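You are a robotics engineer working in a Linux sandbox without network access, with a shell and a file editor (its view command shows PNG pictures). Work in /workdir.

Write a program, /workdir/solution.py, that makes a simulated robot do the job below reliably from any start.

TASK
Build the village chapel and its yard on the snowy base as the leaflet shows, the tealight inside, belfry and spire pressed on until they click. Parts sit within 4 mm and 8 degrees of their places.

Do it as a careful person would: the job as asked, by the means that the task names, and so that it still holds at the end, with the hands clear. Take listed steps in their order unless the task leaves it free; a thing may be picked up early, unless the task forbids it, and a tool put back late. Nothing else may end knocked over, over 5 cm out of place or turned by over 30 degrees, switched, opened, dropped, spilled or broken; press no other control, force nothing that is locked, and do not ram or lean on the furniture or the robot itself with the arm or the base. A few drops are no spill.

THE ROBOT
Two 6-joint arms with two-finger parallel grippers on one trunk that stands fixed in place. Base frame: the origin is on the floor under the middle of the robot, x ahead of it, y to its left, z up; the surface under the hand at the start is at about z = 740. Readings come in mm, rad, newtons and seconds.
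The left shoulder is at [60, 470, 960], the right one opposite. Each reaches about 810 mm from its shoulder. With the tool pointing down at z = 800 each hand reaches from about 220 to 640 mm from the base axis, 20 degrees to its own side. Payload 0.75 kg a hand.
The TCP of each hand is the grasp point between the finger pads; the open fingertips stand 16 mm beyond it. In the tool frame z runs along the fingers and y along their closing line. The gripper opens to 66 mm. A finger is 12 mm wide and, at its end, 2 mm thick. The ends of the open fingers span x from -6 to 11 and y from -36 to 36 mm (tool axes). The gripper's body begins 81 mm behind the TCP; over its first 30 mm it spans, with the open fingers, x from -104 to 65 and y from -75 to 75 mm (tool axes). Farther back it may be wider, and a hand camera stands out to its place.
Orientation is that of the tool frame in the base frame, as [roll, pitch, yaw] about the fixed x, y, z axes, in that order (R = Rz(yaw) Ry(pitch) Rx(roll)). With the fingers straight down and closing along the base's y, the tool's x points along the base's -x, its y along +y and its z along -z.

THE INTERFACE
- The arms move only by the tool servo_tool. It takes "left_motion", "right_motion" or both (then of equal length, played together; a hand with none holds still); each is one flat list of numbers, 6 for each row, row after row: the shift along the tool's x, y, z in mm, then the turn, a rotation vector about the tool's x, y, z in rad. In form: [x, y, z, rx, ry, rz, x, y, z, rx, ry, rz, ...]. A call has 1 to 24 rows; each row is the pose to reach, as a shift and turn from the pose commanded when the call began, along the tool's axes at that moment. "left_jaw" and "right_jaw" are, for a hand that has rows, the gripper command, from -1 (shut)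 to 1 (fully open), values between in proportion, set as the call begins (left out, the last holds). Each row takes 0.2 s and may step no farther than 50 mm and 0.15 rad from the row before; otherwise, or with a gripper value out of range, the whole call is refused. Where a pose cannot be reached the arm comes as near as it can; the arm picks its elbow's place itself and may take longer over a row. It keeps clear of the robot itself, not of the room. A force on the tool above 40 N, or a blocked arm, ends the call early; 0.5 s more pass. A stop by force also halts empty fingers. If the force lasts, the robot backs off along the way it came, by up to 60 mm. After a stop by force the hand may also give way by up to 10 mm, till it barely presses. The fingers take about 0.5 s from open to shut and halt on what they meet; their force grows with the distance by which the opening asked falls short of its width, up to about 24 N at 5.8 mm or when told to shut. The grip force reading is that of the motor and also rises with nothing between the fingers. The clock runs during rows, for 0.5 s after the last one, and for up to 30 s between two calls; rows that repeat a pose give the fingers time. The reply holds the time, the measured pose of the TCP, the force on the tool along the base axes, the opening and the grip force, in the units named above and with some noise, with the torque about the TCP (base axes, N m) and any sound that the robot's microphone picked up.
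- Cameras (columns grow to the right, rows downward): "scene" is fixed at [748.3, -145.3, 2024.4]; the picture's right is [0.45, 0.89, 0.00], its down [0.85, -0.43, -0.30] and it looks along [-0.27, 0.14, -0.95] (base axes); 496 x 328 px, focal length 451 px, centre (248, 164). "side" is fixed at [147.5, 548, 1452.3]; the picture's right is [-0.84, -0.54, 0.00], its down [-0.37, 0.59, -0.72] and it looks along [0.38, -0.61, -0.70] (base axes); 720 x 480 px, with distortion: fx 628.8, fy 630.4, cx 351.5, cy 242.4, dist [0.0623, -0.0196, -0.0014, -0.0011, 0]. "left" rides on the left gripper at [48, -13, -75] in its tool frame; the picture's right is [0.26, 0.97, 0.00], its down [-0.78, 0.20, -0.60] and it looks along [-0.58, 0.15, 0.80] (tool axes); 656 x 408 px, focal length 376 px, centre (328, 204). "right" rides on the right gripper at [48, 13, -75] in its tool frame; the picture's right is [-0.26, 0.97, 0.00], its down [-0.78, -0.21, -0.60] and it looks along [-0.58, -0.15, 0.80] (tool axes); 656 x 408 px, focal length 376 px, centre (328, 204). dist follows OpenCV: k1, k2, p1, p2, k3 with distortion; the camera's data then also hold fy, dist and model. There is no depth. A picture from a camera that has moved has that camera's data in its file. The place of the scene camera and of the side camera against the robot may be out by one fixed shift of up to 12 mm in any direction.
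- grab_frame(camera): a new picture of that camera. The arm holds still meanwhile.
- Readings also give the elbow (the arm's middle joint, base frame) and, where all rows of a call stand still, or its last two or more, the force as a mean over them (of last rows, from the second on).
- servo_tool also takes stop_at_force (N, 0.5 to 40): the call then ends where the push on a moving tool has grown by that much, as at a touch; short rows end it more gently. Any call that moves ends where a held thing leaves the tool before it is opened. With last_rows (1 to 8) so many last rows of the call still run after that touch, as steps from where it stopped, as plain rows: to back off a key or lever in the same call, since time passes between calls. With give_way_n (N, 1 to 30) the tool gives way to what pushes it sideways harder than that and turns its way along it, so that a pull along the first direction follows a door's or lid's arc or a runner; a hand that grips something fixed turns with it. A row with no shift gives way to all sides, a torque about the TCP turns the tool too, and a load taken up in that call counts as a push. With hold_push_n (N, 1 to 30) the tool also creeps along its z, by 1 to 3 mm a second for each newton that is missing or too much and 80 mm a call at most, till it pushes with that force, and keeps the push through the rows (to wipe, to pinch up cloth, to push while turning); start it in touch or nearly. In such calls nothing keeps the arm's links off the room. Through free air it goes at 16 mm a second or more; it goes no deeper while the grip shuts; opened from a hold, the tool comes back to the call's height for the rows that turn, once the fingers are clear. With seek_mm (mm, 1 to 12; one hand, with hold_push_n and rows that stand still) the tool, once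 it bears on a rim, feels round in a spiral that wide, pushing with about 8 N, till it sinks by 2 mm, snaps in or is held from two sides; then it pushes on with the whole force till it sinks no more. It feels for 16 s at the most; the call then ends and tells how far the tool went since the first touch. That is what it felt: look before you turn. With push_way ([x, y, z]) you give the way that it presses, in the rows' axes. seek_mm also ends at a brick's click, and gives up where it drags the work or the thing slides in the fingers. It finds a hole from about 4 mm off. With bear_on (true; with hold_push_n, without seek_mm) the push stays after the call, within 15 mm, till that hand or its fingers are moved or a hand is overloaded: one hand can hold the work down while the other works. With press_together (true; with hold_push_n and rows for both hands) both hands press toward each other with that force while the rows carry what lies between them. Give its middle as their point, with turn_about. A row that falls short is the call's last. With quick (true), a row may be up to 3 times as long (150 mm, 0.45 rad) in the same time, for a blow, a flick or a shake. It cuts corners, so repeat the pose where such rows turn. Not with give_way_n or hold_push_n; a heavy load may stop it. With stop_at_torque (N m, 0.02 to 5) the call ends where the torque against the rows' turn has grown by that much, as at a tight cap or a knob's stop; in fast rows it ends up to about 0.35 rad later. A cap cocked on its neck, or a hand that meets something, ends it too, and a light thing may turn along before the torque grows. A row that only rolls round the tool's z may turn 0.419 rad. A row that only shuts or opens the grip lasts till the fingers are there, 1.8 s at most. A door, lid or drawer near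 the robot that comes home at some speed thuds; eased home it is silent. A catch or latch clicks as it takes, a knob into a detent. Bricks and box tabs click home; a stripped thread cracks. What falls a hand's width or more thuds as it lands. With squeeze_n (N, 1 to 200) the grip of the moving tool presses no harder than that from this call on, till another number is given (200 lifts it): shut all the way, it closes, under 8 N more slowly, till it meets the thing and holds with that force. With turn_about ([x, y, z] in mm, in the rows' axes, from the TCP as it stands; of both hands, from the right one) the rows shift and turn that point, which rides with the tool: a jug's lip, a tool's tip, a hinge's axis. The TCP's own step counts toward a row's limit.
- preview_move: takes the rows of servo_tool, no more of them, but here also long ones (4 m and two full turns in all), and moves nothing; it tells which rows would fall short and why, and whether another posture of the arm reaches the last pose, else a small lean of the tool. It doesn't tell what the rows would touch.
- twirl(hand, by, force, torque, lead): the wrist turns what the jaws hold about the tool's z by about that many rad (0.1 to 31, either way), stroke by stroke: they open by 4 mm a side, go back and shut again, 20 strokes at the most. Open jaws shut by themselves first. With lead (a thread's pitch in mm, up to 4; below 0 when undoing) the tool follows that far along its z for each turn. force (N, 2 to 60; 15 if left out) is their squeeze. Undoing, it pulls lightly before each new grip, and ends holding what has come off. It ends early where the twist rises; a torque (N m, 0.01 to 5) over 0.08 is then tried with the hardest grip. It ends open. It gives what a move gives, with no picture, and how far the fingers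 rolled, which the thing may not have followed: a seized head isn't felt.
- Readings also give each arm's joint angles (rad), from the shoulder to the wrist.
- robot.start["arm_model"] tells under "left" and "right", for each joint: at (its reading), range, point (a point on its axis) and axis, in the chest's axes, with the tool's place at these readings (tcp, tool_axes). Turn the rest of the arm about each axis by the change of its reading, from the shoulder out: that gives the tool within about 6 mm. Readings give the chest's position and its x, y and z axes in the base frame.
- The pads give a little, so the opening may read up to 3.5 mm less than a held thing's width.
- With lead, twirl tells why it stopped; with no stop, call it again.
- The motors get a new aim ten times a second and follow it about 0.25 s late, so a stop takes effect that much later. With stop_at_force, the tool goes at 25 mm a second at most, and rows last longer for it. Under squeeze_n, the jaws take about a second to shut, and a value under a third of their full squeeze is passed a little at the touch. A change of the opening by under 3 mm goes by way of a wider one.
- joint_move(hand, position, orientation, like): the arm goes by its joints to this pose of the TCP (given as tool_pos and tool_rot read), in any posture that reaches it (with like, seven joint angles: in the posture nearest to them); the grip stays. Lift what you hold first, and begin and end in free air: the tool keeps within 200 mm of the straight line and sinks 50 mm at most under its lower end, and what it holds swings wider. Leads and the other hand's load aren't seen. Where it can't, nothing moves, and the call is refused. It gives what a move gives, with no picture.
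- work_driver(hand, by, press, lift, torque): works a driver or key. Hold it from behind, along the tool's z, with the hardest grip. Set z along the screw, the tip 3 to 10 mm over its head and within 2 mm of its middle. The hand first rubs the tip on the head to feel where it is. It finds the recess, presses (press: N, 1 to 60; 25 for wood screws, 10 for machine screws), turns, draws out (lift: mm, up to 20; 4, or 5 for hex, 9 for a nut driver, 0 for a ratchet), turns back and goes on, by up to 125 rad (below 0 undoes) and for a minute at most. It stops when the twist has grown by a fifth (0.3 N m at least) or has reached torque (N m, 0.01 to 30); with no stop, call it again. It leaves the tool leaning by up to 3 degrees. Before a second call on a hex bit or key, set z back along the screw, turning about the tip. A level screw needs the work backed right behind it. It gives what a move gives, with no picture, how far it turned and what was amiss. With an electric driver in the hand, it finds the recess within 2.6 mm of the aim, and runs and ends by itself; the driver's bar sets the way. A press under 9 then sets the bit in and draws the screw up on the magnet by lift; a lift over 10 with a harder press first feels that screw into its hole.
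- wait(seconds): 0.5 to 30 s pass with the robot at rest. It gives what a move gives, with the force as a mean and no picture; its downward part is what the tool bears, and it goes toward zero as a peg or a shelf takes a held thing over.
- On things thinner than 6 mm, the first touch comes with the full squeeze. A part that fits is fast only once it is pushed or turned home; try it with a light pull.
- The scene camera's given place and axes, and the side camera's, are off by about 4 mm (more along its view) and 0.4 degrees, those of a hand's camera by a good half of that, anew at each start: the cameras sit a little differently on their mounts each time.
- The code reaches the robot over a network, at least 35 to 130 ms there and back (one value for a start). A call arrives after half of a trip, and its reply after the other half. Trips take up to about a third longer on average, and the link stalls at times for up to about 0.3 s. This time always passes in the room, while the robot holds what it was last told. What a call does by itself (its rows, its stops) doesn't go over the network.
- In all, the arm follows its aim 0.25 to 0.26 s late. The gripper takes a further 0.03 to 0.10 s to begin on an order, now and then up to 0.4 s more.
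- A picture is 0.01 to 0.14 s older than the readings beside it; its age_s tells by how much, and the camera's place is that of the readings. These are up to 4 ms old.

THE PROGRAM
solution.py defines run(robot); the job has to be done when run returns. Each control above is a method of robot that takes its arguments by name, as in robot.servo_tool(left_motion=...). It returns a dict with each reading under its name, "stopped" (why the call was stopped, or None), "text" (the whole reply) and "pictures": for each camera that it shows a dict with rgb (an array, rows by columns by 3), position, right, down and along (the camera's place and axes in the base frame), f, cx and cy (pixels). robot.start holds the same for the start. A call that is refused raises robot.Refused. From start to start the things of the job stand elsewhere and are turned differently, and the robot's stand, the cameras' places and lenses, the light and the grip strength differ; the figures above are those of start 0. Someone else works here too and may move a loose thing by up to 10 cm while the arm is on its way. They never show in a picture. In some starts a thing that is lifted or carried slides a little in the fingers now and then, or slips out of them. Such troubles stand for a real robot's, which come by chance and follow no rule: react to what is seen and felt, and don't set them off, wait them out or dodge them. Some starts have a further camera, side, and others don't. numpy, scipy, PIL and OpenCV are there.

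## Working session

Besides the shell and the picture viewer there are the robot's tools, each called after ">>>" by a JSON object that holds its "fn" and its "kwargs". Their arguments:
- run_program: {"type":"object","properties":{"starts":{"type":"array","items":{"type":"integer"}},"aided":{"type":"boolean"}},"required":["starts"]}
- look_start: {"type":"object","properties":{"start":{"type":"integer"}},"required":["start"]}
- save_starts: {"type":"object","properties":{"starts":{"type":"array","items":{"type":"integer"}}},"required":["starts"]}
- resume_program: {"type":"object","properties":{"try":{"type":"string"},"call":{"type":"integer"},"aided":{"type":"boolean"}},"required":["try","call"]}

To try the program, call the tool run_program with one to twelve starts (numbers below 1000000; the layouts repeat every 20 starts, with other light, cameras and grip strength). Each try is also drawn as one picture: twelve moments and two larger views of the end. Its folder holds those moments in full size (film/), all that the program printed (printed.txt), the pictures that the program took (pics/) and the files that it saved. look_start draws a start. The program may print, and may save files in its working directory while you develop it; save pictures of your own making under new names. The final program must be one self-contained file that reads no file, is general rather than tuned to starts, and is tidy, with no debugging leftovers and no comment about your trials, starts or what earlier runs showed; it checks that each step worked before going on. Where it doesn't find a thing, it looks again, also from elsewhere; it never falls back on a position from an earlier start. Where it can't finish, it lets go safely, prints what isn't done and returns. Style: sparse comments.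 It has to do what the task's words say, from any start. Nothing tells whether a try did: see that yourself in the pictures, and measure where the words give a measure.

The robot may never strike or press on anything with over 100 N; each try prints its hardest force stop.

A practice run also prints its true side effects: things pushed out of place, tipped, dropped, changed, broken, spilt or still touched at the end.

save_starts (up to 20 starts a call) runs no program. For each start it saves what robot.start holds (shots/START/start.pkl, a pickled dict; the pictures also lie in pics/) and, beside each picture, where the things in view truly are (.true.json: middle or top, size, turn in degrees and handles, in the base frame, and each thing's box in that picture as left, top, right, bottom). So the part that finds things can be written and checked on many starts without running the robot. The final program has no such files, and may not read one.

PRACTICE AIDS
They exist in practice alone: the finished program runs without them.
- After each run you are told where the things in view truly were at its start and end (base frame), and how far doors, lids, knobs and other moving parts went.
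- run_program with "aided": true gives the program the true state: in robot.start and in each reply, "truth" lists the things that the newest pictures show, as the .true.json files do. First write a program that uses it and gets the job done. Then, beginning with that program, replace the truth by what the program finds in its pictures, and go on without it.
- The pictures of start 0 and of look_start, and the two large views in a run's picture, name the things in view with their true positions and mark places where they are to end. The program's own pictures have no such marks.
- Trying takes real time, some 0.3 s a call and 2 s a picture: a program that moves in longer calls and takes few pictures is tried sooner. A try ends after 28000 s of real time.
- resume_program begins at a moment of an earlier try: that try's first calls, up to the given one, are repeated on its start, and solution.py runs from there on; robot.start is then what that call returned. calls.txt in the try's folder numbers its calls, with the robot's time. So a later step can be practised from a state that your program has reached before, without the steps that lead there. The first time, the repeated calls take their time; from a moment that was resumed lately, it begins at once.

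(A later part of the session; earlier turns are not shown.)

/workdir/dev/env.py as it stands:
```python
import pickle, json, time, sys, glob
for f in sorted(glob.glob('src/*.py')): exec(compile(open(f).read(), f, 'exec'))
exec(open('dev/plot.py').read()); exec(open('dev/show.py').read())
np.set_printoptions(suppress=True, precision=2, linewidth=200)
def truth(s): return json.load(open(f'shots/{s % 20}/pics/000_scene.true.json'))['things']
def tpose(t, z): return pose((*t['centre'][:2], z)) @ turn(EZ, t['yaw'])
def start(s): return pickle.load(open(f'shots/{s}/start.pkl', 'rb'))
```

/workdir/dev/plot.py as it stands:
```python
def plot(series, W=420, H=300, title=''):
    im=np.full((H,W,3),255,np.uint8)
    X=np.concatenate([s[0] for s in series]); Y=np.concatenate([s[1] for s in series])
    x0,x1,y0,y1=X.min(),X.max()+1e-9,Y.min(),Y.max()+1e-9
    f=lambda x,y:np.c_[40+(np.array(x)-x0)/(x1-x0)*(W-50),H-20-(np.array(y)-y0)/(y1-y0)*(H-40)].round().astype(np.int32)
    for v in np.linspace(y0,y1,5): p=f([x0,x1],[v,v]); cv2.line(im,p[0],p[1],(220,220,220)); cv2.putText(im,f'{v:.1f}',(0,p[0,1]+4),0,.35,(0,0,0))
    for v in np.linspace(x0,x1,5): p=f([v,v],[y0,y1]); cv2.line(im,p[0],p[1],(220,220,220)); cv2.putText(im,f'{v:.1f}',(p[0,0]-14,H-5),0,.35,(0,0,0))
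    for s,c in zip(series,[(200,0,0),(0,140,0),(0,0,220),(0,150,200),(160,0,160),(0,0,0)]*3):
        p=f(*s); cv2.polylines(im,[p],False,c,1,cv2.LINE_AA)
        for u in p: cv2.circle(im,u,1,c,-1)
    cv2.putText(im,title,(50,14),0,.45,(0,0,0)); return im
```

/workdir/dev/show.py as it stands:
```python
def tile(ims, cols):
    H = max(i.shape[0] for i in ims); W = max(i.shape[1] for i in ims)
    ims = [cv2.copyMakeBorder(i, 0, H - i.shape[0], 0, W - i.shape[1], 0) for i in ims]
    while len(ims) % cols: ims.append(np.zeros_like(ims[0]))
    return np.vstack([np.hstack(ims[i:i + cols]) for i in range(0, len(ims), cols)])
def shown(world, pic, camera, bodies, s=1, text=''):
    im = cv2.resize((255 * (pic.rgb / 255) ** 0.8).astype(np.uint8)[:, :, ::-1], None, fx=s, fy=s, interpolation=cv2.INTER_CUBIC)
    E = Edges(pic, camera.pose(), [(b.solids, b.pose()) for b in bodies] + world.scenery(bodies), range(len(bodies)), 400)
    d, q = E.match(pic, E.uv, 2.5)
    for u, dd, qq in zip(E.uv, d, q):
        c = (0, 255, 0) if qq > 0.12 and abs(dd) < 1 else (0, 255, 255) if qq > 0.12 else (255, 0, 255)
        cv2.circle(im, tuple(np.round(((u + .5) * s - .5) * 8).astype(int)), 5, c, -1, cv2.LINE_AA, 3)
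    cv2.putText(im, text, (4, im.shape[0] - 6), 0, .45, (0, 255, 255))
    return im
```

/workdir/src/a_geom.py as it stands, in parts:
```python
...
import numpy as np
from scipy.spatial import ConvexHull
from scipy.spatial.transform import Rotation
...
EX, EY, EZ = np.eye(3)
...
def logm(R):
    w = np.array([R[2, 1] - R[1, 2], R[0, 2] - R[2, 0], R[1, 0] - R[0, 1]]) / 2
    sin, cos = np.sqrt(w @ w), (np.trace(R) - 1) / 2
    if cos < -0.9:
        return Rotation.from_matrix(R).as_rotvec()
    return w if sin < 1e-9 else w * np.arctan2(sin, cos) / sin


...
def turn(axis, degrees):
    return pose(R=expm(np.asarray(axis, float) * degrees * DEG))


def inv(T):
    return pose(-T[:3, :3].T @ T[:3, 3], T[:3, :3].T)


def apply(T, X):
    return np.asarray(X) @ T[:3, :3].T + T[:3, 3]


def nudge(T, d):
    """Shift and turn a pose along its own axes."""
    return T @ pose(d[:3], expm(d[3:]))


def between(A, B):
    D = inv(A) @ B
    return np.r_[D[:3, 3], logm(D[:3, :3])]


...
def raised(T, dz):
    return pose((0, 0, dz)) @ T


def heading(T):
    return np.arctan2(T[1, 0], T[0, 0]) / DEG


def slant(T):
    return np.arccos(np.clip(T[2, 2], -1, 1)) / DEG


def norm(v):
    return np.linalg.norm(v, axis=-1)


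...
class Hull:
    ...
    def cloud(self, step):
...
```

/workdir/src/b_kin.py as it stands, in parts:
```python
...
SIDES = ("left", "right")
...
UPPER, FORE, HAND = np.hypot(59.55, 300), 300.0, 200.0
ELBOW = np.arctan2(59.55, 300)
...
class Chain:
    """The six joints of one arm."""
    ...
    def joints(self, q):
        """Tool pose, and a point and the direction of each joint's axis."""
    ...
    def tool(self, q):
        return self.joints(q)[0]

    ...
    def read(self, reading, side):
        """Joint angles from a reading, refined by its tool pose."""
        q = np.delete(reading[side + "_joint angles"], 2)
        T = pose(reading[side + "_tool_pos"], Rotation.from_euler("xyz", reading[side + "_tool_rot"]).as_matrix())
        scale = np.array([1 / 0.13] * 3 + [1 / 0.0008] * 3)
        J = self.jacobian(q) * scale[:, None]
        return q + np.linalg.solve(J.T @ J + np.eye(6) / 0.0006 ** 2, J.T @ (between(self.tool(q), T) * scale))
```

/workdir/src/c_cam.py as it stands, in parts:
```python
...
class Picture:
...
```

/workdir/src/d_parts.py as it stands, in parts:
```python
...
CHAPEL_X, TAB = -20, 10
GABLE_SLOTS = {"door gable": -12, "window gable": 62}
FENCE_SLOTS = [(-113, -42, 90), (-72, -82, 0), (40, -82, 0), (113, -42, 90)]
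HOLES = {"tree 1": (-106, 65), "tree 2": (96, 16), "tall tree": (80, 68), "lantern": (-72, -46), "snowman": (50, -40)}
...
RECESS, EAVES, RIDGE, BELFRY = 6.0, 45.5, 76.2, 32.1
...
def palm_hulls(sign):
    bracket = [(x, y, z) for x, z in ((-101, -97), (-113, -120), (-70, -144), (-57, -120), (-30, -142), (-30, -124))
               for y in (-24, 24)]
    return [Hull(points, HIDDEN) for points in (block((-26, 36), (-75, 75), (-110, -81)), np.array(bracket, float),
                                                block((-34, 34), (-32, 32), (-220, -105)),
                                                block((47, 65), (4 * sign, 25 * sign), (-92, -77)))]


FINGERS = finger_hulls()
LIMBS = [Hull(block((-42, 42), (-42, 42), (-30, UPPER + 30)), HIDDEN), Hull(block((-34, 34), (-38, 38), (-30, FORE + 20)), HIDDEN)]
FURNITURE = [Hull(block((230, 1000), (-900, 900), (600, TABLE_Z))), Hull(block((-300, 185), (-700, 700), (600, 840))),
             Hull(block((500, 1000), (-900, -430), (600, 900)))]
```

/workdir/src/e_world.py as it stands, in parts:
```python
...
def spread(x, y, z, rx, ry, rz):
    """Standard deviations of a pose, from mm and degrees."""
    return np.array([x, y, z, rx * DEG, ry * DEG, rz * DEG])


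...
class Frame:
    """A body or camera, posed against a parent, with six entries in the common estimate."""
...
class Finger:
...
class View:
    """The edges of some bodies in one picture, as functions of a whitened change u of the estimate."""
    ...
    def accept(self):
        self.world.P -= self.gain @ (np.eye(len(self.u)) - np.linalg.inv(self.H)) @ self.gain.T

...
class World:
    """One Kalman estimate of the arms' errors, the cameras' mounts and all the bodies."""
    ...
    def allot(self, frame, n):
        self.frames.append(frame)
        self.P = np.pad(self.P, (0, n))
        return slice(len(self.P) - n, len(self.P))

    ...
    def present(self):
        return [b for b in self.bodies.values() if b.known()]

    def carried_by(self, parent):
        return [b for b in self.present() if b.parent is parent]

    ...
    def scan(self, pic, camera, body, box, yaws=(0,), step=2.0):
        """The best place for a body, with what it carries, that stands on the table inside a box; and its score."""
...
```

```bash
cd /workdir; cat > src/f_arm.py <<'E'


# ---------------------------------------------------------------- arms

ARM_DOUBT = np.r_[0.02, 0.02, 0.025, 0.04, 0.04, 0.04, 7, 7, 4]
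SLACK = spread(0.5, 0.5, 0.5, 0.12, 0.12, 0.12)
PLAY = np.array([3.0, 21.0, 8.0, 2.2, 3.5, 4.5]) / 1000
JITTER = np.array([1.0, 2.0, 2.0, 2.0, 2.5, 2.5]) / 1000
OPEN = 66.0


def limb_frame(a, b, side):
    z = (b - a) / norm(b - a)
    return pose(a, np.array([np.cross(side, z), side, z]).T)


class Arm:
    """One arm: where it truly is, and how to bring it somewhere in spite of its friction."""

    def __init__(self, world, robot, side):
        self.world, self.robot, self.side, self.chain = world, robot, side, Chain(side)
        world.arms[side] = self
        self.cols = world.allot(self, 15)
        self.error = np.zeros(15)  # joint offsets, shift of the shoulder, slack at the tool
        world.P[self.cols, self.cols] = np.diag(np.r_[ARM_DOUBT, SLACK] ** 2)
        mount = turn(EZ, 15 * self.chain.sign) @ pose((50, 0, -75)) @ turn(EY, -37) @ turn(EZ, 90)
        self.camera = Frame(world, "camera", self, mount, spread(2.2, 2.2, 2.2, 0.25, 0.25, 0.25))
        self.fingers, self.palm = [Finger(self, 1), Finger(self, -1)], palm_hulls(self.chain.sign)
        self.clouds = [np.vstack([h.cloud(step) for h, step in hulls]) for hulls in (
            zip(FINGERS[0], (4.5, 8)), [(h, 14) for h in self.palm], [(LIMBS[0], 35)], [(LIMBS[1], 25)])]
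        self.q = self.chain.read(robot.start, side)
        self.command, self.jaw = self.q.copy(), OPEN
        self.friction = np.c_[np.zeros(6), PLAY]  # middle and half width of each joint's dead band
        self.friction_doubt = np.array([np.diag([0.006, 0.2 * p]) ** 2 for p in PLAY])
        self.note(robot.start)

    def known(self):
        return True

    def state(self):
        return self.error

    def correct(self, state, d):
        self.error, self.now = state + d, None

    def pose(self, q=None):
        if q is not None:
            return pose(self.error[6:9]) @ nudge(self.chain.tool(q + self.error[:6]), self.error[9:])
        if self.now is None:
            self.now = self.pose(self.q)
        return self.now

    def jacobian(self):
        J = np.zeros((6, len(self.world.P)))
        J[:, self.cols] = np.c_[self.chain.jacobian(self.q + self.error[:6]),
                                np.vstack([self.pose()[:3, :3].T, np.zeros((3, 3))]), np.eye(6)]
        return J

    def solve(self, T, near=None):
        """The readings at which the tool is truly at T, or None."""
        q = self.chain.solve(pose(-self.error[6:9]) @ T @ inv(nudge(np.eye(4), self.error[9:])), near)
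        if q is None:
            return None
        q = q - self.error[:6]
        return q if q[2] > ELBOW + 0.1 else None

    def links(self, q):
        _, points, axes = self.chain.joints(q + self.error[:6])
        points = points + self.error[6:9]
        return limb_frame(points[1], points[2], axes[1]), limb_frame(points[2], points[4], axes[2])

    def limbs(self):
        return [(self.palm, self.pose())] + [([h], T) for h, T in zip(LIMBS, self.links(self.q))]

    def other(self):
        return self.world.arms[SIDES[self.side == "left"]]

    def note(self, reading):
        q = self.chain.read(reading, self.side)
        keep = min(0.975, np.exp(-norm(q - self.q) / 0.5))
        k = slice(self.cols.start + 9, self.cols.stop)
        self.world.P[k] *= keep
        self.world.P[:, k] *= keep
        self.world.P[k, k] += np.diag((1 - keep ** 2) * SLACK ** 2)
        self.error = self.error * np.r_[np.ones(9), np.full(6, keep)]
        self.q, self.now = q, None
        self.gap, self.grip = reading[self.side + "_finger_gap"], reading[self.side + "_grip_force"]
        self.force = np.array(reading[self.side + "_wrist_force"])

    def heard(self, reply):
        for arm in self.world.arms.values():
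            arm.note(reply)
        self.reply = reply

    def anchor(self):
        """Make the commanded pose a known one."""
        T = self.chain.tool(self.q + self.middle(self.q))
        reply = self.robot.joint_move(hand=self.side, position=T[:3, 3].tolist(),
                                      orientation=Rotation.from_matrix(T[:3, :3]).as_euler("xyz").tolist(),
                                      like=np.insert(self.q, 2, 0).tolist())
        self.command = self.q + self.middle(self.q)
        self.heard(reply)

    def send(self, commands, jaw=None, **options):
        """Command these joint angles in turn; False if the robot stopped short."""
        rows, last, T = [], self.command, self.chain.tool(self.command)
        for q in commands:
            d = between(T, self.chain.tool(q))
            n = int(max(norm(d[:3]) / 44, norm(d[3:]) / 0.125, abs(q - last).max() / 0.2)) + 1
            rows += [last + (q - last) * (i + 1) / n for i in range(n)]
            last, T = q, self.chain.tool(q)
        if jaw is not None:
            self.jaw = jaw
            options[self.side + "_jaw"] = float(np.clip(jaw / 33 - 1, -1, 1))
        for i in range(0, len(rows), 24):
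            T = self.chain.tool(self.command)
            motion = np.ravel([between(T, self.chain.tool(q)) for q in rows[i:i + 24]])
            self.heard(self.robot.servo_tool(**{self.side + "_motion": motion.tolist()}, **options))
            self.command = rows[i:i + 24][-1]
            if self.reply["stopped"]:
                self.command = self.q.copy()
                self.friction_doubt[:, 0, 0] += 0.01 ** 2
                return False
        return True

    def middle(self, q):
        """How far the command must lie off these angles, at the middle of the dead bands."""
        lever = norm(self.chain.tool(q)[:2, 3] - self.chain.shoulder[:2])
        return self.friction[:, 0] + np.array([0, -0.038 * (lever - 200), 0.017 * (lever - 320), 0, 0, 0]) / 1000

    def aims(self, path):
        """Commands that take the joints along a path, and the way that each last turns."""
        last, way, commands = self.q, np.zeros(6), []
        for q in path:
            turns = abs(q - last) > 0.6 * JITTER
            way, last = np.where(turns, np.sign(q - last), way), np.where(turns, q, last)
            commands.append(q + self.middle(q) + way * self.friction[:, 1])
        return commands, way

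    def follow(self, path, free=True, **options):
        before = self.q
        commands, way = self.aims(path)
        if not self.send(commands + commands[-1:], **options):
            return False
        self.friction_doubt[:, 0, 0] += (0.0005 + 0.012 * min(norm(self.q - before), 0.6)) ** 2
        for j in np.flatnonzero(way) if free else ():
            short = path[-1][j] - self.q[j]
            if abs(self.q[j] - before[j]) > JITTER[j] or short * way[j] > 0:
                h, P = np.array([1, way[j]]), self.friction_doubt[j]
                gain = P @ h / (h @ P @ h + JITTER[j] ** 2)
                self.friction[j] += gain * short
                self.friction_doubt[j] = P - np.outer(gain, h @ P) + np.diag([0, 0.0002 ** 2])
        self.friction[:, 1] = np.clip(self.friction[:, 1], 0.4 * PLAY, 1.8 * PLAY)
        return True

    def line(self, T, step, start=None):
        """Readings along the straight way to T, or None."""
        start = self.pose() if start is None else start
        d = between(start, T)
        n = int(max(norm(d[:3]) / step, norm(d[3:]) / (step / 250))) + 1
        path = [self.q]
        for i in range(n):
            path.append(self.solve(nudge(start, d * (i + 1) / n), path[-1]))
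            if path[-1] is None:
                return None
        return path[1:]

    def slide(self, T, step=12, **options):
        path = self.line(T, step)
        return path is not None and self.follow(path, **options)

    def settle(self, T, within=0.7, tries=3, point=np.zeros(3)):
        """Bring the tool to T, till a point of it is that near to where it should be."""
        for _ in range(tries):
            d = between(self.pose(), T)
            if norm(d[:3] + np.cross(d[3:], point)) < within and norm(d[3:]) < within / 80:
                return True
            if not self.slide(T):
                return False
        return True

    def set_jaw(self, gap, **options):
        return self.send([self.q + self.middle(self.q)] * 4, jaw=gap, **options)

    def picture(self):
        return Picture(self.robot.grab_frame(camera=self.side)["pictures"][self.side])
E
cat > src/g_plan.py <<'E'


# ---------------------------------------------------------------- planning

PAD = np.array([3.8, 0, 10.5])


class Room:
    """What one arm, and what it carries, has to keep clear of."""

    def __init__(self, arm, skip=(), extra=(), alone=False, near=False):
        world, other = arm.world, arm.other()
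        self.arm = arm
        hulls = [(h, np.eye(4), 0) for h in FURNITURE] + [(h, T, 0) for body, T in extra for h in body.hulls]
        hulls += [(h, b.pose(), 0) for b in world.present() if b not in skip and b.parent is not arm for h in b.hulls]
        if not alone:
            parts = other.limbs() + [(f.solids, f.pose()) for f in other.fingers]
            hulls += [(h, T, 0 if near else 25) for solids, T in parts for h in solids]
        self.planes = [(h.planes @ inv(T) - [0, 0, 0, margin]).astype(np.float32) for h, T, margin in hulls]
        self.middles = np.array([apply(T, h.middle) for h, T, _ in hulls])
        self.radii = np.array([h.radius + margin for h, _, margin in hulls])
        self.all, self.first = np.vstack(self.planes), np.cumsum([0] + [len(p) for p in self.planes[:-1]])
        held = [apply(b.T, h.cloud(7)) for b in world.carried_by(arm) for h in b.hulls]
        self.load = np.vstack(held) if held else None

    def distance(self, X, most=30.0):
        middle = (X.min(0) + X.max(0)) / 2
        radius = norm(X - middle).max() + most
        near = np.maximum.reduceat(self.all[:, :3] @ middle + self.all[:, 3], self.first) < radius
        near = np.flatnonzero(near & (norm(self.middles - middle) < self.radii + radius))
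        X = np.vstack([X.T, np.ones(len(X))]).astype(np.float32)
        return min([most] + [(self.planes[i] @ X).max(0).min() for i in near])

    def hand(self, T, gap):
        finger = self.arm.clouds[0] + [0, gap / 2, 0]
        return min(self.distance(apply(T, np.vstack([finger, finger * [1, -1, 1]]))),
                   self.distance(apply(T, self.arm.clouds[1])) - 2)

    def clearance(self, q, gap, loaded=True):
        T = self.arm.pose(q)
        found = [self.hand(T, gap)] + [self.distance(apply(M, X)) for M, X in zip(self.arm.links(q), self.arm.clouds[2:])]
        return min(found + [self.distance(apply(T, self.load))] if loaded and self.load is not None else found)

    def steps(self, a, b, step):
        n = int(abs(b - a) @ [600, 600, 450, 200, 250, 120] / 1.5 / step) + 1
        return [a + (b - a) * (i + 1) / n for i in range(n)]

    def route(self, goal, gap):
        """Joint angles at the corners of a free way to the goal, or None."""
        arm = self.arm
        ends = [arm.q, goal]
        at_ends = [self.clearance(q, gap) for q in ends]

        def free(a, b):
            for q in self.steps(a, b, 12)[::-1]:
                p = arm.pose(q)[:3, 3]
                need = min([20] + [c - 2 + 0.15 * norm(p - e) for c, e in zip(at_ends, tips)])
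                if self.clearance(q, gap) < need:
                    return False
            return True

        tips = [arm.pose(q)[:3, 3] for q in ends]
        nodes = ends + [q for end in ends for q in retreats(arm, end)] + [home(arm)]
        length = np.array([[norm((a - b) * [6, 6, 4, 2, 2, 0.7]) + 0.2 for b in nodes] for a in nodes])
        checked = set()
        while True:
            far, before = dijkstra(length, indices=0, return_predecessors=True)
            if far[1] == np.inf:
                return None
            way = [1]
            while way[0]:
                way.insert(0, before[way[0]])
            for i, j in zip(way, way[1:]):
                if (i, j) not in checked and not free(nodes[i], nodes[j]):
                    length[i, j] = length[j, i] = np.inf
                    break
                checked.add((i, j))
            else:
                return [nodes[i] for i in way]


def home(arm):
    return np.array([0.45, -0.25, 1.55, 0, 1.55, 0.45])


def retreats(arm, q):
    """Postures above and behind this one."""
    T = arm.pose(q)
    inward = np.r_[arm.chain.shoulder[:2] - T[:2, 3], 0]
    inward /= norm(inward)
    shifts = [up * EZ + back * inward for up, back in ((25, 0), (60, 0), (110, 15), (170, 40), (230, 90), (120, 130))]
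    found = [arm.solve(pose(shift) @ T, q) for shift in shifts + [-70 * T[:3, 2] + 10 * EZ]]
    return [q for q in found if q is not None]


def awkward(q):
    """A cost for postures near full stretch, a straight wrist or a limit."""
    if q is None or not 0.12 < q[4] < 1.8 or abs(q[3]) > 2.2:
        return np.inf
    return (8 * max(0, 0.5 - (q[2] - ELBOW)) ** 2 + 6 * max(0, 0.45 - q[4]) ** 2 + 0.3 * max(0, abs(q[3]) - 1) ** 2
            + max(0, abs(q[5]) - 2.5))


def cramped(clearance):
    return np.inf if clearance < 1.0 else 4 / clearance


def grip_pose(x, z, tilt, flip):
    """The tool in a part's frame: closing along its y, the pads at (x, z), the fingers leaning toward +x."""
    return pose((x, 0, z)) @ turn(EY, 180 - tilt) @ turn(EZ, 180 * flip) @ pose(-PAD)


ANY_WAY, TWO_WAYS = tuple(range(0, 360, 15)), (0, 180)


class Handling:
    """How a kind of part is held: pads' places, opening, width, turns that change nothing, way out and in."""

    def __init__(self, pads, opening, width, turns=ANY_WAY, facing=False, depth=TAB, most_tilt=65):
        self.pads, self.opening, self.width, self.turns = pads, opening, width, turns
        self.facing, self.depth, self.most_tilt = facing, depth, most_tilt


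GABLE = Handling([(0, 100, 0), (-14, 90, 0.1), (-24, 80, 0.3), (-44.5, 58, 0.9)], 20, 5, TWO_WAYS, True, most_tilt=80)
HANDLING = {
    "door gable": GABLE, "window gable": GABLE,
    "wall": Handling([(0, 54, 0), (12, 55, 0.1), (-12, 55, 0.1), (22, 55, 0.3), (-22, 55, 0.3)], 18, 5, TWO_WAYS, depth=70),
    "fence": Handling([(0, 29.5, 0), (-12, 29.5, 0.2), (12, 29.5, 0.2), (-24, 29, 0.6), (24, 29, 0.6)], 16, 4, TWO_WAYS),
    "roof": Handling([(x, 71, abs(x) / 40) for x in (-14, -25, -36, -47, 14)], 32, 15.4, TWO_WAYS, depth=30),
    "tealight": Handling([(0, 15, 0)], 54, 36),
    "belfry": Handling([(0, 20, 0)], 46, 28, depth=13),
    "spire": Handling([(0, 8.5, 0)], 48, 31.4, depth=12),
    "tree": Handling([(0, 42, 0)], 40, 19), "tall tree": Handling([(0, 56, 0)], 42, 22),
    "lantern": Handling([(0, 73, 0)], 32, 15),
    "snowman": Handling([(0, 43, 0)], 36, 19, facing=True),
}


def hold_cost(room, part, where, grip, rise):
    """Cost and posture for holding a part at a place, and coming there from above."""
    arm, T, gap = room.arm, where @ grip, HANDLING[part.kind].opening
    q = arm.solve(T)
    cost = awkward(q)
    if cost < np.inf:
        cost = max(cost, awkward(arm.solve(raised(T, rise), q)))
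    if cost < np.inf:
        cost += cramped(min(room.clearance(q, gap, False), room.hand(raised(T, rise / 2), gap) + 2))
    return cost, q


def grips(part):
    how = HANDLING[part.kind]
    return [(cost + (tilt / 60) ** 2 + 0.1 * flip, grip_pose(x, z, tilt, flip))
            for x, z, cost in how.pads for tilt in range(0, how.most_tilt + 1, 5) for flip in (0, 1)]


def plan_carry(arm, part, target):
    """The best (cost, grip, turn at the start, turn at the target) for one arm."""
    how, source = HANDLING[part.kind], part.pose()
    room, best = Room(arm, [part], alone=True), (np.inf,)
    for own, grip in sorted(grips(part), key=lambda g: g[0]):
        if own + 0.27 > best[0]:
            break
        there = np.array([hold_cost(room, part, target @ turn(EZ, a), grip, how.depth + 12)[0] for a in how.turns])
        if own + there.min() < best[0]:
            here = np.array([hold_cost(room, part, source @ turn(EZ, a), grip, 25)[0] for a in how.turns])
            i, j = [(here + there).argmin()] * 2 if how.facing else (here.argmin(), there.argmin())
            if own + here[i] + there[j] < best[0]:
                best = (own + here[i] + there[j], grip, how.turns[i], how.turns[j])
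    return best
E
sed -i 's/^from scipy.spatial import ConvexHull/from scipy.sparse.csgraph import dijkstra\nfrom scipy.spatial import ConvexHull/' src/a_geom.py
cat >> src/d_parts.py <<'E'

PLACES = {
    "tealight": pose((CHAPEL_X, 25, -RECESS)), "roof": pose((CHAPEL_X, 25, EAVES)),
    "belfry": pose((CHAPEL_X, 25, EAVES + RIDGE)), "spire": pose((CHAPEL_X, 25, EAVES + RIDGE + BELFRY)),
    "wall 1": pose((CHAPEL_X + 37, 25, 0)) @ turn(EZ, 90), "wall 2": pose((CHAPEL_X - 37, 25, 0)) @ turn(EZ, 90),
    **{name: pose((CHAPEL_X, y, -TAB)) for name, y in GABLE_SLOTS.items()},
    **{name: pose((x, y, -TAB)) for name, (x, y) in HOLES.items()},
    **{f"fence {4 - i}": pose((x, y, -TAB)) @ turn(EZ, a) for i, (x, y, a) in enumerate(FENCE_SLOTS)},
}
E
cat > dev/sim.py <<'E'
class Fake:
    def __init__(s, st): s.start = st
def laid(s):
    w = World(); rb = Fake(start(s)); A = [Arm(w, rb, x) for x in SIDES]; tr = truth(s); Z = np.zeros(6)
    w['base'].put(None, tpose(tr[0], 760), Z); w['roof'].put(None, tpose(tr[6], 740), Z); w['tealight'].put(None, tpose(tr[1], 740), Z)
    w['rack'].put(None, tpose(dict(centre=(np.array(tr[7]['centre']) + tr[3]['centre']) / 2, yaw=tr[7]['yaw']), 756.4), Z)
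    w['strip'].put(None, tpose(tr[13], 756.4), Z)
    pic = Picture(rb.start['pictures']['scene']); cam = Frame(w, 'scene', None, pic.T, Z)
    w['leaflet'].put(None, w.scan(pic, cam, w['leaflet'], ((630, 780), (-150, 200)), np.arange(-110, -69, 4), 1.5)[1], Z)
    w['belfry'].put(None, pose((440, -190, 740)), Z); w['spire'].put(None, pose((440, -265, 740)), Z)
    return w, A
ORDER = ['tealight', 'window gable', 'door gable', 'wall 1', 'wall 2', 'roof', 'belfry', 'spire', 'tree 1', 'tree 2', 'tall tree', 'lantern', 'snowman', 'fence 1', 'fence 2', 'fence 3', 'fence 4']
E
cat > /tmp/a.py <<'E'
exec(open('dev/env.py').read()); exec(open('dev/sim.py').read())
for s in map(int,sys.argv[1:]):
    w,A=laid(s); t=time.time(); o=[]
    for n in ORDER:
        p=w[n]; tg=w['base'].pose()@PLACES[n]
        r=[plan_carry(a,p,tg) for a in A]; i=int(r[1][0]<r[0][0]); b=r[i]
        if b[0]<np.inf:
            g=b[1]; q=A[i].solve(tg@turn(EZ,b[3])@g); cl=Room(A[i],[p],alone=True).clearance(q,HANDLING[p.kind].opening)
            o.append(f"{n[:2]+n[-1]}:{'LR'[i]}{b[0]:.1f}/t{180-slant(g):.0f}{'f' if g[2,0]>0 else ''}x{apply(g,PAD)[0]:.0f}b{q[2]-ELBOW:.2f}c{cl:.0f}")
        else: o.append(n+':XXX')
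        p.put(w['base'],PLACES[n],np.zeros(6))
    print(s,*o,round(time.time()-t))
E
python /tmp/a.py 0 2 4 6 & python /tmp/a.py 1 3 7 19; wait
```

```text
1 tet:R1.8/t20x0b0.49c3 wie:L1.0/t40x-14b0.48c28 doe:L0.5/t25x0b0.56c28 wall 1:XXX wa2:L3.3/t30x22b0.45c2 rof:R1.2/t40x-14b0.58c18 bey:R0.8/t25x0b0.51c14 spe:R2.3/t30x0b0.66c10 tr1:L0.6/t20x0b0.53c11 tr2:R0.3/t0x0b0.57c28 tae:R0.5/t20x0b0.60c14 lan:L0.7/t20x0b0.98c9 snn:R0.6/t20x0b1.23c12 fe1:R1.0/t35x0b1.57c13 fe2:R1.3/t40x-12b1.45c12 fe3:L1.2/t30fx-12b1.39c13 fe4:L1.5/t20fx-12b1.19c5 4
3 tet:R2.1/t30x0b0.46c3 window gable:XXX doe:L0.7/t40x0b0.52c28 wall 1:XXX wall 2:XXX rof:R1.6/t45x-14b0.44c18 bey:R1.0/t35x0b0.52c14 spe:R2.7/t40x0b0.66c10 tr1:L1.0/t35x0b0.42c10 tr2:R0.4/t15x0b0.71c23 tae:R0.6/t25x0b0.57c14 lan:L0.7/t20x0b0.90c9 snn:R0.6/t25x0b1.13c13 fe1:R1.3/t45fx0b1.47c13 fe2:R2.0/t45x-24b1.41c8 fe3:L1.2/t30fx-12b1.19c13 fe4:L1.5/t20fx-12b1.12c5 3
7 tet:R2.1/t30x0b0.55c3 window gable:XXX doe:L0.7/t35x0b0.47c28 wall 1:XXX wall 2:XXX rof:R1.3/t45x-14b0.55c18 bey:R0.9/t35x0b0.58c14 spe:R2.5/t35x0b0.59c10 tr1:L0.9/t30fx0b0.46c11 tr2:R0.4/t15x0b0.79c23 tae:R0.6/t20x0b0.48c14 lan:L0.9/t35x0b1.20c9 snn:R0.6/t20x0b1.07c12 fe1:R1.2/t40fx0b1.49c13 fe2:R1.8/t40x-24b1.42c10 fe3:L1.2/t30fx-12b1.22c13 fe4:L1.5/t20fx-12b1.13c5 3
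19 tet:R2.1/t25x0b0.38c3 wie:L1.6/t60x-14b0.42c27 doe:L0.5/t30x0b0.52c28 wall 1:XXX wall 2:XXX rof:R1.3/t45x-14b0.53c18 bey:R0.9/t35x0b0.60c14 spe:R2.5/t35x0b0.60c10 tr1:L0.9/t25fx0b0.54c10 tr2:R0.4/t15x0b0.78c23 tae:R0.6/t20x0b0.46c14 lan:L0.7/t20x0b0.98c9 snn:R0.6/t20x0b1.09c12 fe1:R1.3/t45fx0b1.54c13 fe2:R2.0/t45x-24b1.45c8 fe3:L1.2/t30fx-12b1.30c13 fe4:L1.5/t20fx-12b1.19c5 4
0 tet:R2.3/t35x0b0.53c3 window gable:XXX doe:L0.7/t35x0b0.47c28 wall 1:XXX wall 2:XXX rof:R2.1/t50x-25b0.44c20 bey:R1.0/t40x0b0.60c14 spe:R2.7/t40x0b0.55c10 tr1:L1.0/t35x0b0.52c10 tr2:R0.4/t15x0b0.57c23 tae:R0.7/t25x0b0.49c12 lan:L0.7/t25x0b1.03c9 snn:R0.6/t20x0b0.93c12 fe1:R1.3/t40x-12b1.41c13 fe2:R2.0/t45x-24b1.34c8 fe3:L1.2/t30fx-12b1.22c13 fe4:L1.5/t20fx-12b1.13c5 3
2 tet:R1.8/t20x0b0.52c3 window gable:XXX doe:L0.5/t25x0b0.49c28 wall 1:XXX wa2:L1.7/t25x22b0.48c6 rof:R0.9/t25x-14b0.56c18 bey:R0.7/t25x0b0.56c14 spe:R2.3/t25x0b0.49c10 tr1:L0.9/t30x0b0.50c9 tr2:R0.3/t0x0b0.85c28 tae:R0.4/t10x0b0.66c16 lan:L0.7/t20x0b1.13c9 snn:R0.6/t20x0b1.20c12 fe1:R1.2/t45x0b1.53c13 fe2:L1.3/t10fx12b0.34c9 fe3:L1.2/t30fx-12b1.32c13 fe4:L1.5/t20fx-12b1.31c5 4
4 tet:R1.8/t20x0b0.49c3 wie:L0.9/t35x-14b0.56c28 doe:L0.4/t20x0b0.59c28 wall 1:XXX wa2:L1.4/t25x22b0.54c6 rof:R1.2/t35x-14b0.51c18 bey:R0.8/t25x0b0.51c14 spe:R2.3/t30x0b0.66c10 tr1:L0.6/t20x0b0.71c11 tr2:R0.3/t0x0b0.59c28 tae:R0.5/t20x0b0.64c14 lan:L0.7/t20x0b1.09c9 snn:R0.6/t20x0b1.23c12 fe1:R1.6/t45fx-12b1.71c13 fe2:L2.8/t20fx24b0.35c3 fe3:L1.2/t30fx-12b1.48c13 fe4:L1.5/t20fx-12b1.28c5 4
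6 tet:R2.1/t30x0b0.52c3 wie:L1.9/t60x-24b0.46c15 doe:L0.6/t35x0b0.50c28 wall 1:XXX wall 2:XXX rof:R2.7/t50x-14b0.30c18 bey:R0.9/t35x0b0.57c14 spe:R2.6/t35x0b0.52c10 tr1:L0.9/t35x0b0.43c15 tr2:R0.4/t15x0b0.58c23 tae:R0.7/t25x0b0.50c12 lan:L0.7/t20x0b0.81c9 snn:R0.6/t20x0b1.05c12 fe1:R1.4/t45x-12b1.57c13 fe2:R2.0/t45x-24b1.33c8 fe3:L1.2/t30fx-12b1.23c13 fe4:L1.5/t20fx-12b1.05c5 3
```

```bash
cd /workdir; cat > /tmp/a.py <<'E'
exec(open('dev/env.py').read()); exec(open('dev/sim.py').read())
def wd(a,T): return norm(T[:3,3]-200*T[:3,2]-a.chain.shoulder)
for s in range(20):
    w,A=laid(s); B=w['base'].pose(); o=[f'{s} {B[0,3]:.0f},{B[1,3]:.0f},{heading(B):.0f}']
    for n in ('window gable','wall 1','wall 2'):
        tg=B@PLACES[n]
        for a in A:
            o.append('|'+n[0:2]+n[-1]+a.side[0].upper())
            for x,z in (((0,100),(-24,80),(-44.5,58)) if n[1]=='i' else ((0,54),(22,55),(-22,55))):
                d,t=min((wd(a,tg@turn(EZ,y)@grip_pose(x,z,t,0)),t) for t in range(0,91,5) for y in (0,180) if (tg@turn(EZ,y))[:3,0]@(tg[:3,3]-a.chain.shoulder)>0)
                t0=[t for t in range(0,91,5) for y in (0,180) if (tg@turn(EZ,y))[:3,0]@(tg[:3,3]-a.chain.shoulder)>0 and wd(a,tg@turn(EZ,y)@grip_pose(x,z,t,0))<598]
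                o.append(f'{d:.0f}/{min(t0) if t0 else "-"}')
    print(*o)
E
python /tmp/a.py
```

```text
0 546,-9,-91 |wieL 611/- 604/- 599/- |wieR 613/- 605/- 599/- |wa1L 588/60 600/- 576/50 |wa1R 550/35 562/45 538/30 |wa2L 528/30 542/35 515/25 |wa2R 612/- 623/- 602/-
1 502,-30,-84 |wieL 554/45 543/35 536/30 |wieR 588/60 582/50 579/40 |wa1L 605/- 613/- 597/65 |wa1R 493/15 507/25 479/10 |wa2L 537/25 546/30 528/15 |wa2R 551/35 564/45 539/30
2 489,-20,-101 |wieL 605/- 601/- 598/65 |wieR 526/35 513/25 505/20 |wa1L 543/35 557/45 529/30 |wa1R 537/15 544/25 531/10 |wa2L 488/20 504/25 473/10 |wa2R 607/- 614/- 602/-
3 541,-18,-93 |wieL 619/- 612/- 607/- |wieR 598/- 589/60 583/50 |wa1L 588/60 600/- 575/50 |wa1R 545/30 556/40 534/25 |wa2L 529/30 543/35 515/25 |wa2R 609/- 619/- 599/-
4 490,-18,-84 |wieL 538/35 527/25 520/20 |wieR 583/55 577/45 573/40 |wa1L 589/55 597/65 581/45 |wa1R 496/15 510/25 483/10 |wa2L 521/15 530/20 512/10 |wa2R 556/40 568/45 545/30
5 486,-22,-100 |wieL 600/- 594/60 591/50 |wieR 525/30 513/25 505/20 |wa1L 546/35 559/45 533/30 |wa1R 531/15 538/20 524/10 |wa2L 490/20 505/25 475/10 |wa2R 601/- 608/- 595/60
6 542,-28,-85 |wieL 592/65 582/55 575/45 |wieR 622/- 616/- 612/- |wa1L 619/- 628/- 610/- |wa1R 519/25 534/35 505/20 |wa2L 554/35 564/40 543/30 |wa2R 576/50 589/60 563/45
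7 532,-24,-92 |wieL 609/- 602/- 597/65 |wieR 591/65 582/55 577/45 |wa1L 591/60 603/- 579/50 |wa1R 533/25 544/35 521/20 |wa2L 530/30 544/35 518/25 |wa2R 596/70 606/- 586/55
8 474,-25,-86 |wieL 535/35 525/25 518/20 |wieR 559/40 552/30 547/25 |wa1L 582/45 590/55 575/40 |wa1R 487/10 499/15 475/5 |wa2L 514/15 524/20 506/5 |wa2R 549/35 560/40 539/25
9 493,-25,-81 |wieL 533/35 521/25 513/20 |wieR 593/60 587/50 584/45 |wa1L 605/- 612/- 599/- |wa1R 486/15 500/20 471/10 |wa2L 535/20 543/25 528/10 |wa2R 542/35 555/40 529/30
10 504,-12,-92 |wieL 579/50 571/45 567/35 |wieR 572/50 562/40 556/35 |wa1L 567/45 578/50 556/35 |wa1R 528/25 538/30 518/15 |wa2L 505/20 518/25 493/10 |wa2R 593/60 602/- 584/50
11 478,-6,-91 |wieL 549/35 541/25 536/20 |wieR 555/40 546/35 540/25 |wa1L 553/35 563/40 543/25 |wa1R 518/15 528/25 508/10 |wa2L 489/10 500/15 478/5 |wa2R 584/50 593/60 575/45
12 484,-24,-100 |wieL 599/- 594/60 590/50 |wieR 522/30 511/25 502/15 |wa1L 547/35 560/45 534/30 |wa1R 528/15 536/20 522/10 |wa2L 491/20 505/25 476/10 |wa2R 598/- 605/- 592/55
13 500,-11,-95 |wieL 587/55 581/45 576/40 |wieR 559/45 548/35 541/30 |wa1L 556/40 568/45 544/30 |wa1R 534/25 544/30 525/15 |wa2L 497/15 510/25 483/10 |wa2R 601/- 610/- 593/60
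14 545,-8,-94 |wieL 622/- 616/- 612/- |wieR 603/- 593/65 587/55 |wa1L 579/55 592/65 566/45 |wa1R 558/40 569/45 547/30 |wa2L 522/30 536/35 507/20 |wa2R 622/- 632/- 613/-
15 479,-35,-91 |wieL 564/45 555/35 549/30 |wieR 542/35 534/25 528/20 |wa1L 579/50 589/60 570/40 |wa1R 493/10 504/15 483/5 |wa2L 514/20 525/25 504/10 |wa2R 558/35 568/40 549/30
16 474,-24,-94 |wieL 566/45 559/35 554/30 |wieR 533/30 523/25 517/20 |wa1L 559/40 569/45 548/30 |wa1R 508/10 517/15 499/5 |wa2L 496/15 508/20 484/10 |wa2R 575/40 584/50 567/35
17 520,-24,-85 |wieL 571/50 561/40 554/35 |wieR 604/- 597/70 593/55 |wa1L 605/- 614/- 596/65 |wa1R 510/25 524/30 496/15 |wa2L 539/25 549/30 529/20 |wa2R 568/45 581/55 556/40
18 534,-34,-94 |wieL 624/- 616/- 612/- |wieR 582/55 573/45 567/40 |wa1L 595/70 607/- 583/55 |wa1R 530/25 542/30 520/20 |wa2L 536/30 550/40 523/25 |wa2R 595/65 605/- 585/55
19 524,-17,-90 |wieL 591/65 583/50 578/45 |wieR 594/65 585/55 580/45 |wa1L 586/55 597/75 576/45 |wa1R 529/25 541/35 517/20 |wa2L 524/25 536/30 512/20 |wa2R 592/60 602/- 581/50
```

```bash
cd /workdir; cat > /tmp/a.py <<'E'
exec(open('dev/env.py').read()); exec(open('dev/sim.py').read())
def mg(a,T,q2=1.21):
    w=T[:3,3]-200*T[:3,2]-a.chain.shoulder; w=np.array([norm(w[:2]),w[2]])
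    e=UPPER*np.array([np.sin(q2+ELBOW),np.cos(q2+ELBOW)])
    return min(603-norm(w),300-norm(w-e) if w[1]<2*e[1] else 99)
for s in range(20):
    w,A=laid(s); B=w['base'].pose(); o=[f'{s} {B[0,3]:.0f},{B[1,3]:.0f},{heading(B):.0f}']
    for n in ('window gable','wall 1','wall 2'):
        tg=B@PLACES[n]
        for a in A:
            if n+a.side=='wall 2right': continue
            o.append('|'+n[0:2]+n[-1]+a.side[0].upper())
            for x,z in (((0,105),(-24,82),(-44.5,60)) if n[1]=='i' else ((22,56),(0,56),(-22,56),(-45,56))):
                M=[(mg(a,tg@turn(EZ,y)@grip_pose(x,z,t,0)),t) for t in range(0,91,5) for y in (0,180) if (tg@turn(EZ,y))[:3,0]@(tg[:3,3]-a.chain.shoulder)>0]
                t0=[t for m,t in M if m>2]
                o.append(f'{max(M)[0]:.0f}/{min(t0) if t0 else "-"}')
    print(*o)
E
python /tmp/a.py
```

```text
0 546,-9,-91 |wieL -19/- -14/- -12/- |wieR -22/- -17/- -13/- |wa1L -16/- -4/- 7/50 19/40 |wa1R 20/45 32/35 44/30 55/20 |wa2L 38/35 52/30 65/20 77/15
1 502,-30,-84 |wieL 34/40 41/35 45/25 |wieR 4/60 8/45 10/40 |wa1L -25/- -17/- -9/- -1/- |wa1R 71/20 85/15 98/10 111/5 |wa2L 39/25 48/20 57/15 66/10
2 489,-20,-101 |wieL -12/- -9/- -7/- |wieR 61/30 69/25 73/20 |wa1L 24/40 38/35 51/30 64/20 |wa1R 43/20 51/15 58/10 65/5 |wa2L 73/25 88/15 102/10 116/5
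3 541,-18,-93 |wieL -26/- -22/- -19/- |wieR -8/- -2/- 2/- |wa1L -17/- -4/- 8/50 20/40 |wa1R 26/40 38/30 49/25 60/20 |wa2L 37/35 51/30 64/20 77/15
4 490,-18,-84 |wieL 50/35 57/25 60/20 |wieR 9/50 13/45 15/35 |wa1L -9/- -1/- 7/45 15/35 |wa1R 69/20 82/15 94/10 108/5 |wa2L 55/20 64/15 73/10 81/0
5 486,-22,-100 |wieL -6/- -3/- -2/- |wieR 62/30 69/25 73/15 |wa1L 22/45 35/35 48/30 61/20 |wa1R 48/20 56/15 63/10 71/0 |wa2L 72/25 87/15 100/10 115/5
6 542,-28,-85 |wieL -2/- 4/55 8/50 |wieR -29/- -25/- -23/- |wa1L -42/- -32/- -23/- -14/- |wa1R 45/35 59/25 73/20 87/15 |wa2L 20/40 30/35 41/25 51/20
7 532,-24,-92 |wieL -17/- -12/- -10/- |wieR -0/- 5/55 8/45 |wa1L -19/- -7/- 5/55 16/40 |wa1R 37/30 49/25 61/20 72/15 |wa2L 37/35 50/30 63/20 75/15
8 474,-25,-86 |wieL 53/30 59/25 63/20 |wieR 32/40 36/30 38/25 |wa1L -3/- 5/50 13/40 21/30 |wa1R 79/15 92/10 104/5 116/0 |wa2L 60/15 70/10 79/5 88/0
9 493,-25,-81 |wieL 54/35 62/25 66/20 |wieR 0/- 4/55 5/45 |wa1L -23/- -15/- -9/- -2/- |wa1R 76/20 91/15 104/10 118/5 |wa2L 43/20 51/15 59/10 67/5
10 504,-12,-92 |wieL 12/50 17/40 20/35 |wieR 18/50 24/40 27/35 |wa1L 5/55 17/45 28/35 38/30 |wa1R 44/30 55/20 66/15 76/10 |wa2L 62/25 74/15 86/10 99/5
11 478,-6,-91 |wieL 41/35 46/25 48/20 |wieR 34/40 40/30 43/25 |wa1L 21/40 32/30 42/25 52/20 |wa1R 55/20 65/15 75/10 85/5 |wa2L 79/15 91/10 102/5 113/0
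12 484,-24,-100 |wieL -6/- -2/- -1/- |wieR 64/30 72/20 76/15 |wa1L 21/45 34/35 47/30 60/20 |wa1R 50/20 58/10 66/5 73/0 |wa2L 72/25 86/15 100/10 114/5
13 500,-11,-95 |wieL 5/55 9/45 11/40 |wieR 30/45 37/35 41/30 |wa1L 14/45 27/40 38/30 50/25 |wa1R 40/25 50/20 60/15 69/10 |wa2L 68/20 81/15 94/10 107/5
14 545,-8,-94 |wieL -29/- -25/- -23/- |wieR -13/- -6/- -2/- |wa1L -9/- 4/60 17/45 29/35 |wa1R 15/45 26/35 37/30 47/25 |wa2L 43/35 57/25 71/20 85/15
15 479,-35,-91 |wieL 26/45 32/35 35/30 |wieR 47/30 53/25 55/20 |wa1L -3/- 7/50 16/40 26/30 |wa1R 77/15 88/10 99/0 109/0 |wa2L 56/25 67/15 78/10 89/5
16 474,-24,-94 |wieL 25/40 30/35 32/25 |wieR 55/30 61/25 65/15 |wa1L 14/45 25/35 36/30 46/25 |wa1R 66/15 76/10 85/5 94/0 |wa2L 71/20 83/15 95/5 107/0
17 520,-24,-85 |wieL 18/50 25/40 29/35 |wieR -11/- -7/- -5/- |wa1L -27/- -18/- -9/- -0/- |wa1R 55/30 69/20 82/15 95/10 |wa2L 35/30 45/25 55/20 65/15
18 534,-34,-94 |wieL -31/- -26/- -24/- |wieR 9/55 14/45 18/40 |wa1L -24/- -11/- 1/- 13/45 |wa1R 40/30 52/25 63/20 74/10 |wa2L 30/40 44/30 57/25 70/20
19 524,-17,-90 |wieL 0/- 5/55 8/45 |wieR -3/- 3/60 6/50 |wa1L -13/- -2/- 9/50 20/40 |wa1R 40/30 52/25 64/20 76/15 |wa2L 45/30 57/25 69/20 80/10
```

```bash
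cd /workdir; sed -i 's/return np.array(\[0.45, -0.25, 1.55, 0, 1.55, 0.45\])/return np.array([0.1, -0.25, 1.55, 0, 1.55, 0.1])/' src/g_plan.py; cat > /tmp/a.py <<'E'
exec(open('dev/env.py').read()); exec(open('dev/sim.py').read())
ims=[]; D=[]
for s in range(20):
    w,A=laid(s)
    for a in A:
        pic=Picture(a.robot.start['pictures'][a.side]); M0=a.camera.T
        v=View(w,pic,a.camera,a.fingers); sh=v.fit(); v.accept()
        d=a.camera.T[:3,3]-M0[:3,3]; sd=np.sqrt(np.diag(w.P[a.camera.cols,a.camera.cols]))
        rep=(inv(a.chain.tool(a.q))@pic.T)[:3,3]-M0[:3,3]
        if s<6 or sh<.6: print(s,a.side,round(sh,2),len(v.met),d,rep,sd[:3])
        if sh>.6: D.append(np.r_[d,rep,logm(a.camera.T[:3,:3]@M0[:3,:3].T)*1000])
        if s in(1,2,13): ims.append(shown(w,pic,a.camera,a.fingers))
D=np.array(D); print(len(D),D.mean(0),D.std(0),[np.corrcoef(D[:,i],D[:,i+3])[0,1] for i in range(3)])
cv2.imwrite('view/p.png',tile(ims,2))
E
python /tmp/a.py
```

```text
0 left 0.77 142 [ 1.07 -0.11  0.37] [ 0.73 -0.33 -0.49] [0.44 0.3  0.33]
0 right 0.72 141 [-3.74 -2.27  2.9 ] [-1.23  0.84 -0.7 ] [0.5  0.35 0.35]
1 left 0.77 134 [ 1.89  0.36 -1.19] [ 0.44  2.11 -0.92] [0.46 0.31 0.34]
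1 right 0.75 138 [1.42 0.03 0.05] [-1.96 -0.92 -0.85] [0.44 0.3  0.39]
2 left 0.8 143 [-0.41 -0.2   1.3 ] [-1.83  0.02 -0.64] [0.43 0.28 0.32]
2 right 0.77 137 [ 0.55  0.08 -0.69] [ 0.32 -0.82 -0.49] [0.41 0.3  0.38]
3 left 0.81 140 [ 0.79 -0.27 -2.57] [-0.64 -1.45 -0.86] [0.46 0.35 0.36]
3 right 0.8 133 [-0.02  0.33 -1.52] [ 0.13  0.71 -0.39] [0.45 0.32 0.32]
4 left 0.78 141 [-1.79  1.65  0.03] [-0.87 -1.37 -0.66] [0.44 0.3  0.33]
4 right 0.76 140 [-2.04  1.41  1.28] [ 0.36  0.48 -0.57] [0.45 0.34 0.42]
5 left 0.76 139 [-0.71  0.49 -0.43] [-2.22 -0.32 -0.67] [0.43 0.32 0.4 ]
5 right 0.78 139 [-1.53 -0.59  1.06] [ 0.8  -0.61 -0.79] [0.42 0.31 0.38]Traceback (most recent call last):
  File "/tmp/a.py", line 7, in <module>
    v=View(w,pic,a.camera,a.fingers); sh=v.fit(); v.accept()
                                                  ~~~~~~~~^^
  File "src/e_world.py", line 160, in accept
    self.world.P -= self.gain @ (np.eye(len(self.u)) - np.linalg.inv(self.H)) @ self.gain.T
                                                                     ^^^^^^
AttributeError: 'View' object has no attribute 'H'
```

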